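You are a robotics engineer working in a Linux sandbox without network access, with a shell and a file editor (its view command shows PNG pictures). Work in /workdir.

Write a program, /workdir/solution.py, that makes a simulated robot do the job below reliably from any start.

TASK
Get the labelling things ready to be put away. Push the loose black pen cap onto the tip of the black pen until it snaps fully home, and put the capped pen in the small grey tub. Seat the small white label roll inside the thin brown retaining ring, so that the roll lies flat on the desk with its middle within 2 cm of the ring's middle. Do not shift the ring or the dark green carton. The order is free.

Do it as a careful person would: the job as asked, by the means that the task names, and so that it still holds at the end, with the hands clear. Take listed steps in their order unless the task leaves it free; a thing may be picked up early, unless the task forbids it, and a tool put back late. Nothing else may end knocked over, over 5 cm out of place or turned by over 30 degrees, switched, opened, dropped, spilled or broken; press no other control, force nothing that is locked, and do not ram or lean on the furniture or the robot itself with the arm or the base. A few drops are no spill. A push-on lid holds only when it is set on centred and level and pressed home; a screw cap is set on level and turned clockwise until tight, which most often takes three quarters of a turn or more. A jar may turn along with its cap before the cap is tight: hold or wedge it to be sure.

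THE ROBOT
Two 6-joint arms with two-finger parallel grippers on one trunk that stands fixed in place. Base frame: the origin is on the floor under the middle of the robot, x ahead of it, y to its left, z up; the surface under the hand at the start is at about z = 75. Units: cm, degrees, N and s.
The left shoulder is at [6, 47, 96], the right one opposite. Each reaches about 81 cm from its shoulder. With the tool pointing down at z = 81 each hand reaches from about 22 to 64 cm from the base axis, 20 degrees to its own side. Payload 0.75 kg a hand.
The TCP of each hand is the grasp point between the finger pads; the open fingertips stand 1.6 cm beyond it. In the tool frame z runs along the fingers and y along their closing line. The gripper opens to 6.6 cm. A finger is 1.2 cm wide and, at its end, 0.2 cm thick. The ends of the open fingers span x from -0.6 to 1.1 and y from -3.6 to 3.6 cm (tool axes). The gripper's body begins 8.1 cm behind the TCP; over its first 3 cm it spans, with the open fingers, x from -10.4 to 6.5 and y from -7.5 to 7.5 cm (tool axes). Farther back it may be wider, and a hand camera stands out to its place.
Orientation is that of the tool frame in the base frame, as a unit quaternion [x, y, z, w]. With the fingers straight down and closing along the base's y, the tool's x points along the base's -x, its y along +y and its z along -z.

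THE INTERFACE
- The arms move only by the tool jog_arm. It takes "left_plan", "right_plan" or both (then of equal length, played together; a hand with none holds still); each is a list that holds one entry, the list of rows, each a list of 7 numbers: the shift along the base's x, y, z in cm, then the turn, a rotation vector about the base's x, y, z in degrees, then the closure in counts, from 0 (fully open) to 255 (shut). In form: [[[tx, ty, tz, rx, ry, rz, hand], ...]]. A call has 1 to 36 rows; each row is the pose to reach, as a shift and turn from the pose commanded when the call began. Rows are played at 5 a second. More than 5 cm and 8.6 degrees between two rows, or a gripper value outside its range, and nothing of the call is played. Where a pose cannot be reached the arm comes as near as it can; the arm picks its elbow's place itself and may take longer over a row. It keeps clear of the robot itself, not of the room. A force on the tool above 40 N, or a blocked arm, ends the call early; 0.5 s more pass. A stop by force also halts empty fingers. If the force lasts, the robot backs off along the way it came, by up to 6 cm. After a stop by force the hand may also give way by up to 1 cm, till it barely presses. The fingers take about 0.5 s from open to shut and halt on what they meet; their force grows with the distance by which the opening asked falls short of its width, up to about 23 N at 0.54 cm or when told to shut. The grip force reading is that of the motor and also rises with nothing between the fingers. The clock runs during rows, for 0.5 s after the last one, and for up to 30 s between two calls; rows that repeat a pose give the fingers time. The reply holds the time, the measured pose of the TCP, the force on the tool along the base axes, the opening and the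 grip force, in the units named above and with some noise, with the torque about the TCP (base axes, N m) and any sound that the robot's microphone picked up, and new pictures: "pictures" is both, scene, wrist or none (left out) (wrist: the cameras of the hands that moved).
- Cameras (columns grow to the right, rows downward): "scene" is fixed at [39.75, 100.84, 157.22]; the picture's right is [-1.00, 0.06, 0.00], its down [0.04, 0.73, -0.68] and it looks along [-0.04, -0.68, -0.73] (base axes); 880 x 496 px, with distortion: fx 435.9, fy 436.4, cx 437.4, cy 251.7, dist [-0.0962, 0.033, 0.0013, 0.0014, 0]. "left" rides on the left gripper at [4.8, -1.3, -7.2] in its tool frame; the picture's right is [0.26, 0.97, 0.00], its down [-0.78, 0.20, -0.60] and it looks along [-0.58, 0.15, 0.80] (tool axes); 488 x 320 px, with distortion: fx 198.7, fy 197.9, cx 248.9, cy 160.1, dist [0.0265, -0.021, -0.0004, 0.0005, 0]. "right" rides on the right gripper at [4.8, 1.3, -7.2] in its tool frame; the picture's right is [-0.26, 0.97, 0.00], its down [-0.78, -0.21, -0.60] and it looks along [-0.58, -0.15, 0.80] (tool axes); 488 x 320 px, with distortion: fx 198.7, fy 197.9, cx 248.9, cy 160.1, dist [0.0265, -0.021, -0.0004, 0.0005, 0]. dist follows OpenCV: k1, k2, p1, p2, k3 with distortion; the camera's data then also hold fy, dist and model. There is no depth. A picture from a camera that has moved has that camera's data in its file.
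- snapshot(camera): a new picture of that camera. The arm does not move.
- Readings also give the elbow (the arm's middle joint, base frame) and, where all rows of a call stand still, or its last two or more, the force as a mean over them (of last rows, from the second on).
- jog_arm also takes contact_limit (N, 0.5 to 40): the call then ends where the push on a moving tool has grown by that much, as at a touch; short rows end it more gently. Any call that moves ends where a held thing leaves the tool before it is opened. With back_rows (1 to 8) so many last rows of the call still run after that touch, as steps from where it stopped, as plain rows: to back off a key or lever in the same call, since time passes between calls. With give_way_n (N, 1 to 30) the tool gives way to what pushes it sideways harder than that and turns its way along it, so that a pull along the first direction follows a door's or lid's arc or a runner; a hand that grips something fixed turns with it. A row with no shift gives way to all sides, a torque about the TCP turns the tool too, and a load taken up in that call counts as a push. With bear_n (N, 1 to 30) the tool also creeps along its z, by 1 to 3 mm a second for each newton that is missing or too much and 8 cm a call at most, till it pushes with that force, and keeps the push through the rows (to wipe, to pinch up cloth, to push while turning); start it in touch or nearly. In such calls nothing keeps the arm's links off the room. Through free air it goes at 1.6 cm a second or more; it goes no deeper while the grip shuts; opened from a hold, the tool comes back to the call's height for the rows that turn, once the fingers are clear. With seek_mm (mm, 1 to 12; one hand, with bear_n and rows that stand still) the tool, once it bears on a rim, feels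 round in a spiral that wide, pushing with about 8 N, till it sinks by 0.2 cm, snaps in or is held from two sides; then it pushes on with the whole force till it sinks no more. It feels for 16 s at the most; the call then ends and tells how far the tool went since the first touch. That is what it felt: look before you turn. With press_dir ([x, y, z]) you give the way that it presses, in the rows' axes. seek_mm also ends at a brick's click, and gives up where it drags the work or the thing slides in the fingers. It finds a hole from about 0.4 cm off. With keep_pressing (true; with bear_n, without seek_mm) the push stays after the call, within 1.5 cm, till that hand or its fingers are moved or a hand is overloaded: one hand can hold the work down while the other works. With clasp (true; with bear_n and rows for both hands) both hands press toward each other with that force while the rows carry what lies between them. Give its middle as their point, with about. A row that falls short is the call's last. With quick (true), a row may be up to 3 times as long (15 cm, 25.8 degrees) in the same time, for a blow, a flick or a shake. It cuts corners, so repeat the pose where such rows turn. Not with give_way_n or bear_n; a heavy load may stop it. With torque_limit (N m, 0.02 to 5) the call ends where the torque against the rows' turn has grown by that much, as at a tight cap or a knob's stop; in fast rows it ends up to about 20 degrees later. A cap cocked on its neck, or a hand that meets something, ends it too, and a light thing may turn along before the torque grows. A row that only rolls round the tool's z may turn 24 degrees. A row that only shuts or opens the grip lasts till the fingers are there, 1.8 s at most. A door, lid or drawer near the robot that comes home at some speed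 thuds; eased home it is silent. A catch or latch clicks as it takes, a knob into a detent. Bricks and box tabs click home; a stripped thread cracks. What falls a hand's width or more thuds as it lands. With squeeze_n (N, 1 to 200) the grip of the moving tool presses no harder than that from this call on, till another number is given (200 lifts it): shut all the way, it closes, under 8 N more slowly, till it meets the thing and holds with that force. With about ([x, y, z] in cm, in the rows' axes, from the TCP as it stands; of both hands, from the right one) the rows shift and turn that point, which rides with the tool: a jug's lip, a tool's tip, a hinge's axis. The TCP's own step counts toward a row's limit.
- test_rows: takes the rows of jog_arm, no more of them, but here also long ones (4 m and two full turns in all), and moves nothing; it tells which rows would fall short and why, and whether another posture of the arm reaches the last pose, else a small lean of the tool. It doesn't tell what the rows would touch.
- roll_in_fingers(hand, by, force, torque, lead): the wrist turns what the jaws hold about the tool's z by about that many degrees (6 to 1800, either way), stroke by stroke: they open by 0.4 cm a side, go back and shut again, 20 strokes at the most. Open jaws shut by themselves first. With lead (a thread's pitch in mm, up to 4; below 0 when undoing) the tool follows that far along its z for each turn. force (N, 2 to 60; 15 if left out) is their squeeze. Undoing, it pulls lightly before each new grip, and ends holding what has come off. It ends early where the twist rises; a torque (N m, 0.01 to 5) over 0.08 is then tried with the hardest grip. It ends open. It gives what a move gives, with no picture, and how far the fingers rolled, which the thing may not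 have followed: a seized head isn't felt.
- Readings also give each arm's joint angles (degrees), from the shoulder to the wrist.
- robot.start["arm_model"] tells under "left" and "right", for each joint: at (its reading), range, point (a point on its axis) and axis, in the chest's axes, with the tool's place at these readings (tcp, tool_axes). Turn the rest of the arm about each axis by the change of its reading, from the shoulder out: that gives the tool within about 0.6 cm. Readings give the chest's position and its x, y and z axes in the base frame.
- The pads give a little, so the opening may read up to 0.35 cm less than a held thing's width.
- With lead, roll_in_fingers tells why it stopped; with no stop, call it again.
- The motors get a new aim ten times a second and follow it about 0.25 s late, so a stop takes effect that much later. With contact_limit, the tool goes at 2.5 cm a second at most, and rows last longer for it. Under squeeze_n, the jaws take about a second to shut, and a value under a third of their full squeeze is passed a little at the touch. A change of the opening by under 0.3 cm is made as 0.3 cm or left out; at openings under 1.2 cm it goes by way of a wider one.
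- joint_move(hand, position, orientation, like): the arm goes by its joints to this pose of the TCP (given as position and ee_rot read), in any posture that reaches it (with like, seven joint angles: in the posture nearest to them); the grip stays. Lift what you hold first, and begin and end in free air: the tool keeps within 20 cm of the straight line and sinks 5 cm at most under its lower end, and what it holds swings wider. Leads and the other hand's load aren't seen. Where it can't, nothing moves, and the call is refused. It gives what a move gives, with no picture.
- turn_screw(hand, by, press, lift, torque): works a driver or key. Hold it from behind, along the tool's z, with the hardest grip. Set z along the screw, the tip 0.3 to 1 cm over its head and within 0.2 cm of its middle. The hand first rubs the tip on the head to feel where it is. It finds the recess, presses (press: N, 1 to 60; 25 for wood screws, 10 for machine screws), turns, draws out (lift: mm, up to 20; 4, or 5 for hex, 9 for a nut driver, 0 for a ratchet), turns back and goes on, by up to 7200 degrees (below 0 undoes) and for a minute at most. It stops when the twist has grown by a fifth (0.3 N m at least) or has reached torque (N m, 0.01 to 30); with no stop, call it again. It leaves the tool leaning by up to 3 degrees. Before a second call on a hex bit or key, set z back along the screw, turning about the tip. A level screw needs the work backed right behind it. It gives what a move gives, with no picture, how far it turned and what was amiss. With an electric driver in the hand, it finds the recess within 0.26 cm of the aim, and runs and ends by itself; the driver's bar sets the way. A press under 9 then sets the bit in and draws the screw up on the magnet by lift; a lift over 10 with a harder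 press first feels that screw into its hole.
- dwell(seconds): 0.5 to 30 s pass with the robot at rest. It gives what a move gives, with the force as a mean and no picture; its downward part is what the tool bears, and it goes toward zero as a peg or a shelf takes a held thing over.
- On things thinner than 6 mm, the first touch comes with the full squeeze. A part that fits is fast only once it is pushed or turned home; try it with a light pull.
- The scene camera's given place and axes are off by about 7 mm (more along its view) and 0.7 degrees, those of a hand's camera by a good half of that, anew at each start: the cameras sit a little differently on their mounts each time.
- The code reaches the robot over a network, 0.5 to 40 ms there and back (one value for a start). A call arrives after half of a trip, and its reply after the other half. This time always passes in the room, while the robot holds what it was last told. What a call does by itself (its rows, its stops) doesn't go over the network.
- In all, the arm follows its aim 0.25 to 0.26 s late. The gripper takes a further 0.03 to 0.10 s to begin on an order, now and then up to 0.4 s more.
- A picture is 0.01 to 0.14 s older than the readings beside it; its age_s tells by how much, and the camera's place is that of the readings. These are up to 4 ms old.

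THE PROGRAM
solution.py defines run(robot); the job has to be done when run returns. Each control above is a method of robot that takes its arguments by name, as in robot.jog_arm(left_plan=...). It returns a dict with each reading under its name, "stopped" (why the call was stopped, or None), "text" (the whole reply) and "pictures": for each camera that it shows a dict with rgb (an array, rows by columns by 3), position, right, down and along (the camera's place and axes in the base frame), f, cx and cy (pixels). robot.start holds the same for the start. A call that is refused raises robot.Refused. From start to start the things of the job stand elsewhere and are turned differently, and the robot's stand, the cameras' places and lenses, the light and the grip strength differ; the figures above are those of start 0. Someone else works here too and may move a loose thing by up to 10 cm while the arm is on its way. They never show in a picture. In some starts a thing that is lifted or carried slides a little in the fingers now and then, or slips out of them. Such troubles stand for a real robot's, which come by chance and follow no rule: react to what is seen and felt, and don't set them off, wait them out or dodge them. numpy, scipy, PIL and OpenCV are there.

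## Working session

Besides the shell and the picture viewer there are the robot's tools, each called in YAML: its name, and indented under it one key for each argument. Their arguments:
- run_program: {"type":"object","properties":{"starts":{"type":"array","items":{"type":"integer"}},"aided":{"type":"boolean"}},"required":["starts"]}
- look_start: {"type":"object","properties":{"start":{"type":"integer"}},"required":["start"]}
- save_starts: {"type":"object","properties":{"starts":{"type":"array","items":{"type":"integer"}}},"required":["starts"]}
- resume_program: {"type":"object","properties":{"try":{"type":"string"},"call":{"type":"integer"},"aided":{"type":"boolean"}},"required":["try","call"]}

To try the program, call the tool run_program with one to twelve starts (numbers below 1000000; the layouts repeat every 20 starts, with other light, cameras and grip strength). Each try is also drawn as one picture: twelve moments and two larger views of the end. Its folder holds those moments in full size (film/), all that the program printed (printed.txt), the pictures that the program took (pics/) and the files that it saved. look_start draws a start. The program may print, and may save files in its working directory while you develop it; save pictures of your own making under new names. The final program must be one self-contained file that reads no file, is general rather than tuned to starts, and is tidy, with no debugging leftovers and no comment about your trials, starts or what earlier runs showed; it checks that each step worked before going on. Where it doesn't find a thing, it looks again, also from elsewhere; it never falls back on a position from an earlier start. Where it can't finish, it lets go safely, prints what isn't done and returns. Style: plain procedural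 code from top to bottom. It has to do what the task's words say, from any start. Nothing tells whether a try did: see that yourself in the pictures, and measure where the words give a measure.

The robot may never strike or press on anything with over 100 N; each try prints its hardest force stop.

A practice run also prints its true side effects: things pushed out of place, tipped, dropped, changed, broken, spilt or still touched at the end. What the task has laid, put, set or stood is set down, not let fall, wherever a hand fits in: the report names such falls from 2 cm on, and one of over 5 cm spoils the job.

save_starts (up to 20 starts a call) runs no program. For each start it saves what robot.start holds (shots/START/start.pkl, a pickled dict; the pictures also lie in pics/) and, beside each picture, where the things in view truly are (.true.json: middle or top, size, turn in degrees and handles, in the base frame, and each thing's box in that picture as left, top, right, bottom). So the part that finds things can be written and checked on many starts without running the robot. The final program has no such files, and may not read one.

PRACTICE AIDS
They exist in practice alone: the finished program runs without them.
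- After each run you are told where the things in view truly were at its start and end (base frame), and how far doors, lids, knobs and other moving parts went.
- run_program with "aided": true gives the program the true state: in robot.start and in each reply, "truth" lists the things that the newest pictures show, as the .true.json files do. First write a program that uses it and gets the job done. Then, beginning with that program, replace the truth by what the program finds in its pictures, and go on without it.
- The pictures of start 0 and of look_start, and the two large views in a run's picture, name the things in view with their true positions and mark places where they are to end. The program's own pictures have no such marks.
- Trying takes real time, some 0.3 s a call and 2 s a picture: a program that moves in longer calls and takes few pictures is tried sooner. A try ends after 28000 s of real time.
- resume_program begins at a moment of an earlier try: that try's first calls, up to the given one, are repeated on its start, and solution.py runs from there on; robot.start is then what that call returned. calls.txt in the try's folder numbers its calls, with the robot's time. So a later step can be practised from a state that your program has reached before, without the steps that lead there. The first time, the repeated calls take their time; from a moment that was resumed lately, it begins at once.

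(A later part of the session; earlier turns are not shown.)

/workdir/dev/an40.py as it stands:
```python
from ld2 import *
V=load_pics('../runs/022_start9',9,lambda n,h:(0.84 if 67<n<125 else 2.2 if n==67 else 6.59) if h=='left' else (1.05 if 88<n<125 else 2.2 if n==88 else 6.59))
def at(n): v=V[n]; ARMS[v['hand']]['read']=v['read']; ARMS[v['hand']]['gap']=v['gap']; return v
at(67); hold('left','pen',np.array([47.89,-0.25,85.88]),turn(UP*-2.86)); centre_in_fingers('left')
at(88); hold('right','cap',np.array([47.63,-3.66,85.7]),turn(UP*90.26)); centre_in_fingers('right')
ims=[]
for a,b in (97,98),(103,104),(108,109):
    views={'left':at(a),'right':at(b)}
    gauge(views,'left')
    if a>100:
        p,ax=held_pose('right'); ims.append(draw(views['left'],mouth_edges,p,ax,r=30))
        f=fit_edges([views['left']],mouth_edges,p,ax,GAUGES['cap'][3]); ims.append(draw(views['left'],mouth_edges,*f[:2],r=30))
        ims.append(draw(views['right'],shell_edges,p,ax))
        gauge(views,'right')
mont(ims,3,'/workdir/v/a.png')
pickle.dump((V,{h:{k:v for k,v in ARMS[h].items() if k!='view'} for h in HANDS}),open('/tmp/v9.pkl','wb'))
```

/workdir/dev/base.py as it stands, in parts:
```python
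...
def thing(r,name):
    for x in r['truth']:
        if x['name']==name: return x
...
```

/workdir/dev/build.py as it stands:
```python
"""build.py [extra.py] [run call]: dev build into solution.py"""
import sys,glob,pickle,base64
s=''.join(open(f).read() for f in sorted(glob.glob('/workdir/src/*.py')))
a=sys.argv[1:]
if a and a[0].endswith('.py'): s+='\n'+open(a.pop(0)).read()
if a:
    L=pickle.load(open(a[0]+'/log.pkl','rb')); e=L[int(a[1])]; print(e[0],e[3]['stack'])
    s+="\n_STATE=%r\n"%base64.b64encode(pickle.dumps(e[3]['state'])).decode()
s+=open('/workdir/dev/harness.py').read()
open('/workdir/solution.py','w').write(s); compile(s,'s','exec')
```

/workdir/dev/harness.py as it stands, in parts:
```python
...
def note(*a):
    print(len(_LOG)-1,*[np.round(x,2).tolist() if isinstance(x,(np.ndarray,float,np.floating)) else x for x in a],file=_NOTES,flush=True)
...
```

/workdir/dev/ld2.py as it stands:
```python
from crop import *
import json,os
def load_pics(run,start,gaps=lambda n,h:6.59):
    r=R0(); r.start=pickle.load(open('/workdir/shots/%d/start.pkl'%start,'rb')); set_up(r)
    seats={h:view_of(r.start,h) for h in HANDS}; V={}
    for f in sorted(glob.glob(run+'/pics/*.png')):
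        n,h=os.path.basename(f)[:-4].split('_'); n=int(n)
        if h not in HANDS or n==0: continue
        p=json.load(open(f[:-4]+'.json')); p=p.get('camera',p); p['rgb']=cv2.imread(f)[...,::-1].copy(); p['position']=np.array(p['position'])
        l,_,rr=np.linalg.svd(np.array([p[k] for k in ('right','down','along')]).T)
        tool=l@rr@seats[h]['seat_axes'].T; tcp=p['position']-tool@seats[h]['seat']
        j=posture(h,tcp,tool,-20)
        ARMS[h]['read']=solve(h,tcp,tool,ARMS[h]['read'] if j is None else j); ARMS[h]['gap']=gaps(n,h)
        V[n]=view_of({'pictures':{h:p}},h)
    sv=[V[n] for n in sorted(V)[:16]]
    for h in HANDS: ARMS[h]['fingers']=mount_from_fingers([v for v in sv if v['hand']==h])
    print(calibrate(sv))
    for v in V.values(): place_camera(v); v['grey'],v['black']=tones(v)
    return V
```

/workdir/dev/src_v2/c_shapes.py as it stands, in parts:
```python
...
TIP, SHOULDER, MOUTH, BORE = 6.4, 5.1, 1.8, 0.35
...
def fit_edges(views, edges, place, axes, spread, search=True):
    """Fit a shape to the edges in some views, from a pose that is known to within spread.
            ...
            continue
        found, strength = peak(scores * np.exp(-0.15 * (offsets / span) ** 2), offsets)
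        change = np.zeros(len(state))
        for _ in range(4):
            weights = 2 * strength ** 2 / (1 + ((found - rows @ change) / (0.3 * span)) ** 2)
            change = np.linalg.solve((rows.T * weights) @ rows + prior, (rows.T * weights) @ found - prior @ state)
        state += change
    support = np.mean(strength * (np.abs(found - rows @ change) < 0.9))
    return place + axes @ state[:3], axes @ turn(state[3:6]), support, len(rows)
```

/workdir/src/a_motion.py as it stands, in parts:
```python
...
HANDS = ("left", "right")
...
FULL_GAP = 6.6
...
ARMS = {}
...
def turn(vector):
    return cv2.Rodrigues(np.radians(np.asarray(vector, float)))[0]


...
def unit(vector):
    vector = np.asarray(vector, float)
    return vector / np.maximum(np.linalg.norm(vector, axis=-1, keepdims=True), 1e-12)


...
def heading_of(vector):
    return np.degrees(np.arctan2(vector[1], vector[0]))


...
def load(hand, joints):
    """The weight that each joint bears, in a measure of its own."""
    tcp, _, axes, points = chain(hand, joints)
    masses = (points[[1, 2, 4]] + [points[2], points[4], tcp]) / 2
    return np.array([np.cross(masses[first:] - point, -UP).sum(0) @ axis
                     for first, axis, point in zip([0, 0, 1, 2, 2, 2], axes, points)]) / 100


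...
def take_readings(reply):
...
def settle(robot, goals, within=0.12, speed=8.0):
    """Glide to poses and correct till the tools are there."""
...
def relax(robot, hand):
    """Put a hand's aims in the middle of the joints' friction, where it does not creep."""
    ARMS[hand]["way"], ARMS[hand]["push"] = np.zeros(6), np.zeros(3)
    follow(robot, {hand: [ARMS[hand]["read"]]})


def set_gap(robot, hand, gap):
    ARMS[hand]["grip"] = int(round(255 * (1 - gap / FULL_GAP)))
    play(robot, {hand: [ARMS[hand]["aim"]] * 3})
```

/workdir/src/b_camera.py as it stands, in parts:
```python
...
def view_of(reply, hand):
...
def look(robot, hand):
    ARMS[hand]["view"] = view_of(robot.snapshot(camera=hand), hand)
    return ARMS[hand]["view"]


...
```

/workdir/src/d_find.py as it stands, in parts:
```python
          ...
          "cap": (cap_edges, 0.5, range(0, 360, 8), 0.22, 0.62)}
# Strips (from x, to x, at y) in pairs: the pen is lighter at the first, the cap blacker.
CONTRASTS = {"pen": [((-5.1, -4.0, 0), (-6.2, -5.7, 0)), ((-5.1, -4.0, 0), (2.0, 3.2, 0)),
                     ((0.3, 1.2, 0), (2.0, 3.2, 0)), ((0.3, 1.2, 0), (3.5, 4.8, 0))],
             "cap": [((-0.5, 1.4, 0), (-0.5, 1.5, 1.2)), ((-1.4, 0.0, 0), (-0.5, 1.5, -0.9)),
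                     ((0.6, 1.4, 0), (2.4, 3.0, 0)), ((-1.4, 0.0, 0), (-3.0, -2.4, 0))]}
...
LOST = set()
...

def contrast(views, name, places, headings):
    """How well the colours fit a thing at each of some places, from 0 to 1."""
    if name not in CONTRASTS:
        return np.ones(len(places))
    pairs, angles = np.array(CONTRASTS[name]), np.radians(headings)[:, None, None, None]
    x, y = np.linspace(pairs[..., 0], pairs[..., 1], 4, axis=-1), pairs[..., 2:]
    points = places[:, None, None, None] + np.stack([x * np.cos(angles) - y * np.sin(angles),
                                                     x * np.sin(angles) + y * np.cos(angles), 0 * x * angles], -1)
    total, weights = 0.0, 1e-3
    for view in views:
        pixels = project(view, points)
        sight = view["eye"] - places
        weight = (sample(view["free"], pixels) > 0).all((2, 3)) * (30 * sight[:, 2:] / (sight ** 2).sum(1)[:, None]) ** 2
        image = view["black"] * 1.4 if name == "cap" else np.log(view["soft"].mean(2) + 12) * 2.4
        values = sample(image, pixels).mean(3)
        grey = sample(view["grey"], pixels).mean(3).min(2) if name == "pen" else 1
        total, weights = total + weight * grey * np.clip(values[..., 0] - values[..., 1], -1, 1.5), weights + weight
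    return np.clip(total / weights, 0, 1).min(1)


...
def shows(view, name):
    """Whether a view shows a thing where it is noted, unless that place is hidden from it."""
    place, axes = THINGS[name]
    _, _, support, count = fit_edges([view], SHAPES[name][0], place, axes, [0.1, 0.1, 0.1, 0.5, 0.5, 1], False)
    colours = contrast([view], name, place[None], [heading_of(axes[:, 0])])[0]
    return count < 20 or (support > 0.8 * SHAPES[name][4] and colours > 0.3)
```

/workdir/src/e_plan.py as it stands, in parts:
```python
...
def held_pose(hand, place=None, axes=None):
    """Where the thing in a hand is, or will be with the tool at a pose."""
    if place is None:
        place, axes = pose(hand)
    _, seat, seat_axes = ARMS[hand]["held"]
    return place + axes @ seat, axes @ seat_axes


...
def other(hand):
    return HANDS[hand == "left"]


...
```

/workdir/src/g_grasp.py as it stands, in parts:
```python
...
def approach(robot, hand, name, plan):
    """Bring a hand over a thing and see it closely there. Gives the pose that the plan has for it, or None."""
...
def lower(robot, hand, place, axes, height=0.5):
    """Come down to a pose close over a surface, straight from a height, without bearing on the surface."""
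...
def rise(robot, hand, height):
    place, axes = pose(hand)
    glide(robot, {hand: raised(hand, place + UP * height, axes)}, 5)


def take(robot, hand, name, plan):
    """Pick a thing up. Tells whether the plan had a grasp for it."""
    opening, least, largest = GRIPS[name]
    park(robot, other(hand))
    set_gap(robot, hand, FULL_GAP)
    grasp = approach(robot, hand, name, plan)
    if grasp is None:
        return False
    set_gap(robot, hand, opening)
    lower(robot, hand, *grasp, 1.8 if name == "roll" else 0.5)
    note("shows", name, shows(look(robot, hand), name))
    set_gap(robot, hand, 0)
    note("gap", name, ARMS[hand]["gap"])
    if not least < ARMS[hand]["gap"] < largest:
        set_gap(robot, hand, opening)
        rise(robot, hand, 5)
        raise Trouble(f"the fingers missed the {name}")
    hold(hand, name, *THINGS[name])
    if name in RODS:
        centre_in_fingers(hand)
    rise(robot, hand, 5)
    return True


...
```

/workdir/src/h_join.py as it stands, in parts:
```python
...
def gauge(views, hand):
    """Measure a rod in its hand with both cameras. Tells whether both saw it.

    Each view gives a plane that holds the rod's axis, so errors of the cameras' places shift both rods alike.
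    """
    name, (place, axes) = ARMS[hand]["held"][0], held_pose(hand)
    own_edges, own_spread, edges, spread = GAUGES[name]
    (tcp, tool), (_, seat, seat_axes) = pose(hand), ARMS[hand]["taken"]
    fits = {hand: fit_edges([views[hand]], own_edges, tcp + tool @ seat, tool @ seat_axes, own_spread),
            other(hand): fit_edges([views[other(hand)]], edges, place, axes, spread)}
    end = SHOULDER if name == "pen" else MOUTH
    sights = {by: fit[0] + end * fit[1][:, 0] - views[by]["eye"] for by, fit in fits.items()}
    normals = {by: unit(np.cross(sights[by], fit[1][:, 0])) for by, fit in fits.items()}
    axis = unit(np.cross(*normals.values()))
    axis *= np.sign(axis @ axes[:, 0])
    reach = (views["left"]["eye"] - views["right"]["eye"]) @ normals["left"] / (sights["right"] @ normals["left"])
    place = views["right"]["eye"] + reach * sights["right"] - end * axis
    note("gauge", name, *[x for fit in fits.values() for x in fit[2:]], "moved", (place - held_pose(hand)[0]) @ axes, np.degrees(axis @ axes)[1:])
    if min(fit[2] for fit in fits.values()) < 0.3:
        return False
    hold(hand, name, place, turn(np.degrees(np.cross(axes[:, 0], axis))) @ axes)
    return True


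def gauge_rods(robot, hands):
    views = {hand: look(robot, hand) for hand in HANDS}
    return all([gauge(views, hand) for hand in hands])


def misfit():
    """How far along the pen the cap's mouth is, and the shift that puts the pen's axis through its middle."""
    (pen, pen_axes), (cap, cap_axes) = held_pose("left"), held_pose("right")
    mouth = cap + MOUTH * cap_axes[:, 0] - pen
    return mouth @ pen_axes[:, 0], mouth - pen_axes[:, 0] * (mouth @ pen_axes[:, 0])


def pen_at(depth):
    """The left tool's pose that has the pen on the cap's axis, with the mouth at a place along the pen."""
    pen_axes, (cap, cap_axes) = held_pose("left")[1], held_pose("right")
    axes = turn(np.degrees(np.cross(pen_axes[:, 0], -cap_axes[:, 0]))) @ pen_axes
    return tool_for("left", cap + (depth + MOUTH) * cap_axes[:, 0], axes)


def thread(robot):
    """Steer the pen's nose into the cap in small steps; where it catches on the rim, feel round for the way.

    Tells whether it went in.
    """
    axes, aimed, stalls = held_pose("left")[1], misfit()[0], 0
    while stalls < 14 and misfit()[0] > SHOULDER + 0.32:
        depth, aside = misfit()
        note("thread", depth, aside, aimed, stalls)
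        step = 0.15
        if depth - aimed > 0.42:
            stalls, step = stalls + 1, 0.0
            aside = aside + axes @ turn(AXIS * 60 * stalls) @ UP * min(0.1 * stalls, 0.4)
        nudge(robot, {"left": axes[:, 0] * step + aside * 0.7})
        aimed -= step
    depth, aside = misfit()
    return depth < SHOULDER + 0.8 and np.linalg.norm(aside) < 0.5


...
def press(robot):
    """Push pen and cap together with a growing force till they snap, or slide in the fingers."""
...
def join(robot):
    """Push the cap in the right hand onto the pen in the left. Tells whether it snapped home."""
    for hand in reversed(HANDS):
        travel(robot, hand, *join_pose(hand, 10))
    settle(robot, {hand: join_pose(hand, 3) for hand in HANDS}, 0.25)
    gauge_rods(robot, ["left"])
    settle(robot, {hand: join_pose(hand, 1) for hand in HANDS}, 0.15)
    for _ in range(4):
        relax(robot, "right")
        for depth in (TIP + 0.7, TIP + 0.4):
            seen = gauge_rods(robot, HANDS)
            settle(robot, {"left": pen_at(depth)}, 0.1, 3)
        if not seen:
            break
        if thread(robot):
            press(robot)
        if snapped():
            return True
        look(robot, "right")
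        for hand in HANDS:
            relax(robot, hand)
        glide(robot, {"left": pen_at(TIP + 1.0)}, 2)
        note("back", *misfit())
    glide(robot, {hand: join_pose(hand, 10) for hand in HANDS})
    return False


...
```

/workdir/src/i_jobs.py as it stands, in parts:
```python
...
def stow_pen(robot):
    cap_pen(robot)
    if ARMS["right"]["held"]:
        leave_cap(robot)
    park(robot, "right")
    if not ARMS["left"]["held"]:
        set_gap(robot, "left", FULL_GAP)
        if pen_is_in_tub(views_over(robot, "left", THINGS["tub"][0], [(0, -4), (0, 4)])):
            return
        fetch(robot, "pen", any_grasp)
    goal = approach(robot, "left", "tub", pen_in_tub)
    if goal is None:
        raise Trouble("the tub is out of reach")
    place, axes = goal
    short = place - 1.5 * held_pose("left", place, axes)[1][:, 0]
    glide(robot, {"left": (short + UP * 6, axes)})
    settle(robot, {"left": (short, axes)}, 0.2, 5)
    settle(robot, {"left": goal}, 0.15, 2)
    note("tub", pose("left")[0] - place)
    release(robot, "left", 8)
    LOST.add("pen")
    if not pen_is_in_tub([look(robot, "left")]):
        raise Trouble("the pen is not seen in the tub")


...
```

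View /workdir/v/a.png

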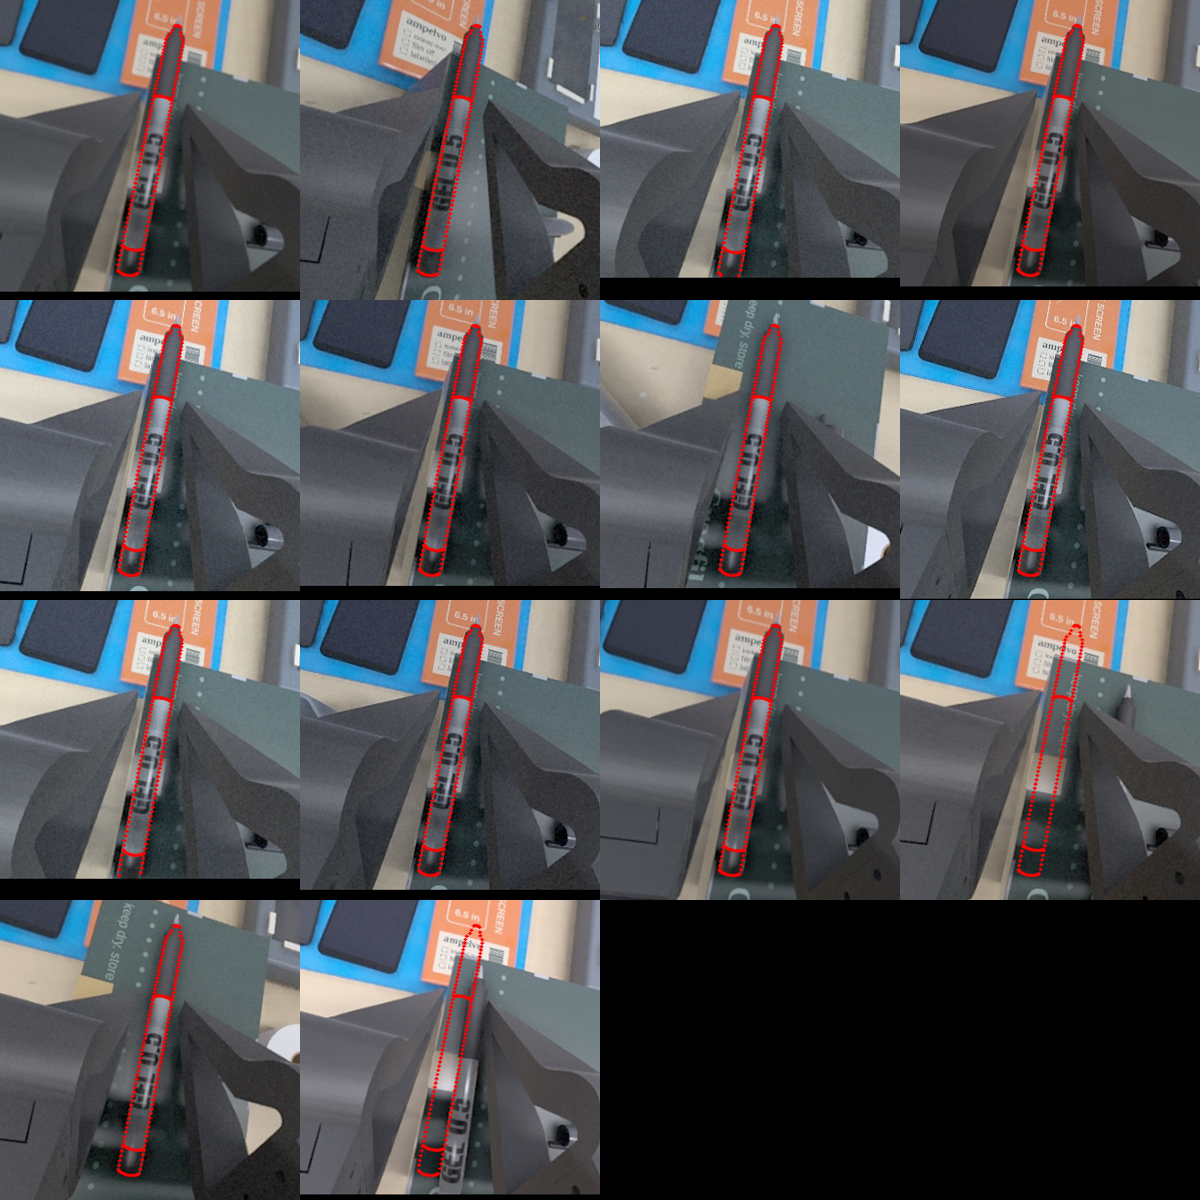

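```bash
cd /workdir; cp -r src dev/src_v3; python3 - <<'E'
import re
def sub(f,a,b):
    s=open('src/'+f).read(); assert s.count(a)==1,(f,a,s.count(a)); open('src/'+f,'w').write(s.replace(a,b))
sub('d_find.py','''def contrast(views, name, places, headings):
    """How well the colours fit a thing at each of some places, from 0 to 1."""
    if name not in CONTRASTS:
        return np.ones(len(places))
''','''def contrasts(views, name, places, headings, hidden):
    """How well each pair of strips fits a thing at each of some places, from 0 to 1, or a value if it is hidden."""
    if name not in CONTRASTS:
        return np.ones((len(places), 1))
''')
sub('d_find.py','total, weights = 0.0, 1e-3','total, weights = hidden * 1e-3, 1e-3')
sub('d_find.py','return np.clip(total / weights, 0, 1).min(1)','return np.clip(total / weights, 0, 1)')
sub('d_find.py','contrast(views, name, places, headings)\n    found','contrasts(views, name, places, headings, 0).min(1)\n    found')
sub('d_find.py','colours = contrast([view], name, place[None], [heading_of(axes[:, 0])])[0]','colours = contrasts([view], name, place[None], [heading_of(axes[:, 0])], 1)[0, -2:].min()')
sub('d_find.py','''# Strips (from x, to x, at y) in pairs: the pen is lighter at the first, the cap blacker.''','''# Strips (from x, to x, at y) in pairs: the pen is lighter at the first, the cap blacker.
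# The last two pairs still show when the fingers stand round the thing.''')
sub('c_shapes.py','''    return place + axes @ state[:3], axes @ turn(state[3:6]), support, len(rows)
''','''    return place + axes @ state[:3], axes @ turn(state[3:6]), support, len(rows)


def best_fit(view, edges, starts, spread):
    """The strongest of the fits that begin at some poses."""
    return max((fit_edges([view], edges, *start, spread) for start in starts), key=lambda fit: fit[2] * min(fit[3], 24))
''')
sub('g_grasp.py','''    set_gap(robot, hand, FULL_GAP)
    grasp = approach(robot, hand, name, plan)
    if grasp is None:
        return False
    set_gap(robot, hand, opening)
    lower(robot, hand, *grasp, 1.8 if name == "roll" else 0.5)
    note("shows", name, shows(look(robot, hand), name))
    set_gap(robot, hand, 0)
''','''    for tries_left in (2, 1, 0):
        set_gap(robot, hand, FULL_GAP)
        grasp = approach(robot, hand, name, plan)
        if grasp is None:
            return False
        set_gap(robot, hand, opening)
        lower(robot, hand, *grasp, 1.8 if name == "roll" else 0.5)
        if not tries_left or shows(look(robot, hand), name):
            break
        note("TROUBLE gone before closing", name)
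        LOST.add(name)
        rise(robot, hand, 5)
    set_gap(robot, hand, 0)
''')
sub('h_join.py','''    fits = {hand: fit_edges([views[hand]], own_edges, tcp + tool @ seat, tool @ seat_axes, own_spread),
            other(hand): fit_edges([views[other(hand)]], edges, place, axes, spread)}
''','''    across = unit(np.cross(axes[:, 0], place - views[other(hand)]["eye"]))
    slid = [(tcp + tool @ (seat + seat_axes[:, 0] * x), tool @ seat_axes) for x in (0, -0.8, 0.8)]
    shifted = [(place + axes[:, 0] * x + across * y, axes) for x in (0, -0.8, 0.8) for y in (0, -0.5, 0.5, -1, 1)]
    fits = {hand: best_fit(views[hand], own_edges, slid, own_spread),
            other(hand): best_fit(views[other(hand)], edges, shifted, spread)}
''')
sub('h_join.py','if min(fit[2] for fit in fits.values()) < 0.3:','if fits[hand][2] < 0.35 or fits[other(hand)][2] < 0.45:')
sub('h_join.py','''def thread(robot):''','''def line_up(robot):
    """Bring the pen's point close before the middle of the cap's mouth. Tells whether both were seen."""
    relax(robot, "right")
    for depth in (TIP + 0.7, TIP + 0.4):
        if not gauge_rods(robot, HANDS):
            return False
        settle(robot, {"left": pen_at(depth)}, 0.1, 3)
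    return True


def thread(robot):''')
sub('h_join.py','''        relax(robot, "right")
        for depth in (TIP + 0.7, TIP + 0.4):
            seen = gauge_rods(robot, HANDS)
            settle(robot, {"left": pen_at(depth)}, 0.1, 3)
        if not seen:
            break
        if thread(robot):
            press(robot)
''','''        if line_up(robot) and thread(robot):
            press(robot)
''')
sub('i_jobs.py','''    short = place - 1.5 * held_pose("left", place, axes)[1][:, 0]
''','''    ahead = held_pose("left", place, axes)[1][:, 0]
    short = place - 1.5 * ahead
''')
sub('i_jobs.py','''    settle(robot, {"left": goal}, 0.15, 2)
''','''    settle(robot, {"left": (place + 0.5 * ahead * [1, 1, 0], axes)}, 0.15, 2)
''')
E
cd dev; cat > an43.py <<'E'
from ld2 import *
import time
for run in sorted(glob.glob('../runs/018*')+glob.glob('../runs/021*')):
    if not os.path.exists(run+'/log.pkl') or os.path.getsize(run+'/log.pkl')>3e8: continue
    L=pickle.load(open(run+'/log.pkl','rb'))
    idx=[i for i,l in enumerate(L) if l[0]=='snapshot' and l[1]['camera']=='right' and 'gauge_rods' in l[3]['stack']]
    if not idx: continue
    ARMS.update(L[idx[0]][3]['state'][0]); held={h:ARMS[h]['held'] for h in HANDS}; taken=dict(held); print(run)
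    for k,i in enumerate(idx[:3]):
        ARMS.update(L[i][3]['state'][0])
        for h in HANDS: ARMS[h]['held']=held[h]; ARMS[h]['taken']=taken[h]
        views={L[j][1]['camera']:view_of(L[j][2],L[j][1]['camera']) for j in (i-1,i)}
        gauge(views,'left')
        if k: gauge(views,'right')
        held={h:ARMS[h]['held'] for h in HANDS}
    j=[i for i,l in enumerate(L) if 'heard: snap' in l[2].get('text','')]
    if j:
        ARMS.update(L[j[0]][3]['state'][0]); take_readings(L[j[0]][2]); old=misfit()
        for h in HANDS: ARMS[h]['held']=held[h]
        note('at snap',*misfit(),'old',*old)
E
python3 an43.py | cut -c1-110; python3 an40.py
```

```text
../runs/018_start0
gauge pen 0.53 50 0.62 41 moved [-0.23, 0.01, 0.09] [-0.34, 2.19]
gauge pen 0.61 50 0.67 66 moved [-0.07, 0.01, 0.15] [-0.54, -1.53]
gauge cap 0.6 27 0.87 22 moved [-0.21, -0.07, 0.23] [0.36, -0.01]
gauge pen 0.62 50 0.66 69 moved [-0.03, 0.01, 0.06] [0.04, -0.23]
gauge cap 0.61 27 0.89 24 moved [-0.03, 0.0, 0.02] [0.08, -0.01]
at snap 5.14 [-0.05, -0.0, -0.04] old 5.09 [-0.06, -0.0, -0.06]
../runs/018_start10
gauge pen 0.61 51 0.78 50 moved [-0.26, 0.03, 0.21] [0.03, -1.0]
gauge pen 0.63 51 0.74 78 moved [0.09, -0.01, -0.03] [-0.52, 0.35]
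gauge cap 0.64 31 0.9 24 moved [-0.18, -0.03, 0.43] [-0.05, 0.0]
gauge pen 0.67 51 0.72 81 moved [0.05, -0.0, -0.01] [-0.15, 0.05]
gauge cap 0.65 32 0.9 24 moved [-0.05, -0.02, 0.08] [0.03, -0.0]
at snap 5.14 [-0.01, 0.0, 0.17] old 5.05 [-0.01, 0.0, 0.15]
../runs/018_start11
gauge pen 0.68 50 0.76 39 moved [-0.34, 0.02, 0.21] [0.63, 1.02]
gauge pen 0.68 50 0.6 65 moved [-0.0, 0.03, 0.3] [-0.7, -2.26]
gauge cap 0.66 31 0.86 24 moved [-0.15, -0.04, 0.19] [-0.28, 0.02]
gauge pen 0.66 50 0.6 69 moved [0.0, -0.0, -0.03] [0.16, -0.39]
gauge cap 0.68 30 0.82 24 moved [0.0, 0.0, 0.0] [0.08, -0.01]
at snap 5.21 [-0.03, 0.0, -0.01] old 5.16 [-0.01, -0.0, -0.08]
../runs/018_start14
gauge pen 0.59 51 0.75 46 moved [-0.05, -0.02, -0.13] [0.07, 0.76]
gauge pen 0.63 51 0.78 86 moved [-0.11, 0.02, 0.15] [-0.51, -1.7]
gauge cap 0.63 32 0.91 24 moved [-0.21, -0.13, 0.43] [-0.24, -0.0]
gauge pen 0.56 51 0.8 70 moved [0.02, 0.01, 0.01] [0.51, -0.22]
gauge cap 0.59 32 0.92 24 moved [0.02, 0.0, -0.05] [0.02, -0.0]
at snap 5.05 [-0.04, -0.0, -0.01] old 5.03 [-0.03, -0.0, -0.06]
../runs/018_start18
gauge pen 0.54 51 0.76 48 moved [0.43, 0.05, 0.41] [-0.86, -1.11]
gauge pen 0.58 51 0.79 75 moved [-0.04, -0.02, -0.03] [-0.26, 0.59]
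gauge cap 0.74 34 0.92 24 moved [-0.26, -0.05, 0.48] [0.4, 0.01]
gauge pen 0.6 51 0.8 72 moved [0.01, -0.01, -0.04] [-0.13, 0.48]
gauge cap 0.73 34 0.88 24 moved [0.02, 0.02, -0.03] [0.03, -0.0]
at snap 5.08 [-0.02, -0.0, -0.1] old 4.95 [-0.05, -0.0, -0.08]
../runs/018_start8
gauge pen 0.54 51 0.69 44 moved [0.35, -0.04, -0.13] [-0.84, 0.32]
gauge pen 0.56 51 0.66 74 moved [-0.18, 0.02, 0.02] [0.36, -1.22]
gauge cap 0.64 31 0.93 24 moved [-0.34, -0.07, 0.47] [0.14, 0.01]
gauge pen 0.5 51 0.69 63 moved [0.03, -0.0, 0.0] [0.14, 0.34]
gauge cap 0.64 31 0.88 24 moved [-0.03, -0.01, 0.05] [-0.01, -0.0]
at snap 4.63 [0.03, 0.02, 0.43] old 4.32 [-0.04, 0.0, 0.14]
../runs/021_start1
gauge pen 0.75 50 0.53 55 moved [-0.06, -0.03, -0.33] [-0.82, 3.34]
gauge pen 0.73 50 0.72 86 moved [0.17, -0.02, -0.19] [0.46, 2.72]
gauge cap 0.58 30 0.92 24 moved [-0.02, -0.1, 0.08] [0.16, -0.01]
gauge pen 0.73 50 0.71 86 moved [-0.02, -0.01, -0.03] [-0.0, 0.22]
gauge cap 0.58 31 0.89 24 moved [0.0, 0.0, -0.0] [0.01, 0.0]
at snap 5.1 [-0.06, 0.01, 0.25] old 5.12 [-0.06, 0.01, 0.24]
../runs/021_start11
gauge pen 0.67 50 0.76 39 moved [-0.34, 0.03, 0.29] [0.5, 0.14]
gauge pen 0.63 50 0.58 66 moved [-0.02, 0.02, 0.21] [-0.34, -2.25]
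gauge cap 0.51 32 0.86 24 moved [-0.09, -0.03, 0.24] [-0.2, 0.01]
gauge pen 0.65 50 0.55 69 moved [-0.0, -0.0, -0.03] [-0.17, 0.36]
gauge cap 0.56 31 0.8 24 moved [0.0, -0.0, -0.04] [-0.02, 0.0]
at snap 5.2 [0.01, -0.0, -0.07] old 5.18 [0.02, -0.0, -0.09]
../runs/021_start2
gauge pen 0.7 50 0.77 48 moved [-0.04, 0.01, 0.11] [-0.1, 2.65]
gauge pen 0.66 50 0.77 66 moved [-0.05, -0.0, -0.03] [-0.15, 0.49]
gauge cap 0.58 32 0.87 24 moved [-0.16, -0.04, 0.31] [-0.05, 0.0]
gauge pen 0.65 50 0.76 71 moved [-0.0, 0.0, 0.02] [0.05, -0.3]
gauge cap 0.58 33 0.91 24 moved [-0.04, -0.0, 0.09] [0.05, -0.0]
at snap 5.08 [0.04, -0.0, 0.03] old 5.06 [0.05, -0.0, 0.01]
../runs/021_start3
gauge pen 0.58 51 0.75 52 moved [0.01, -0.01, -0.07] [-0.97, 1.03]
gauge pen 0.57 51 0.74 86 moved [0.09, 0.01, 0.09] [-0.25, -1.22]
gauge cap 0.59 29 0.94 24 moved [-0.2, -0.11, 0.35] [0.05, 0.0]
gauge pen 0.51 51 0.76 86 moved [-0.18, 0.0, 0.01] [1.41, -0.42]
gauge cap 0.67 29 0.89 24 moved [0.06, 0.01, -0.15] [0.17, -0.0]
at snap 5.21 [-0.04, 0.0, -0.01] old 5.22 [-0.04, 0.0, 0.03]
../runs/021_start4
gauge pen 0.61 51 0.77 59 moved [0.16, 0.05, 0.36] [-0.2, -0.77]
gauge pen 0.64 51 0.74 85 moved [-0.1, 0.01, 0.05] [0.38, -0.14]
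gauge cap 0.63 29 0.96 24 moved [-0.0, -0.05, 0.37] [-0.16, -0.0]
gauge pen 0.62 51 0.74 85 moved [0.05, -0.02, -0.05] [-0.65, 0.39]
gauge cap 0.66 29 0.9 24 moved [-0.07, 0.0, 0.08] [0.15, -0.01]
at snap 5.14 [-0.0, 0.0, 0.04] old 5.14 [0.01, -0.0, 0.02]
[ 35  56  59  78  26  31  38  54  20   3 109  84  55  55  84  72]
gauge pen 0.6 50 0.79 55 moved [-0.29, -0.0, -0.05] [-0.38, 0.88]
gauge pen 0.68 50 0.81 74 moved [0.04, -0.01, -0.03] [0.04, 0.26]
gauge cap 0.65 35 0.89 24 moved [-0.14, -0.02, 0.91] [0.23, 0.01]
gauge pen 0.69 50 0.81 86 moved [0.04, 0.0, 0.03] [-0.12, 0.24]
gauge cap 0.65 35 0.9 24 moved [-0.01, -0.0, 0.01] [0.0, -0.0]
```

```bash
cd /workdir; sed -i 's/fits\[other(hand)\]\[2\] < 0.45/fits[other(hand)][2] < 0.4/' src/h_join.py; python3 dev/build.py
```

```text
(no output)
```

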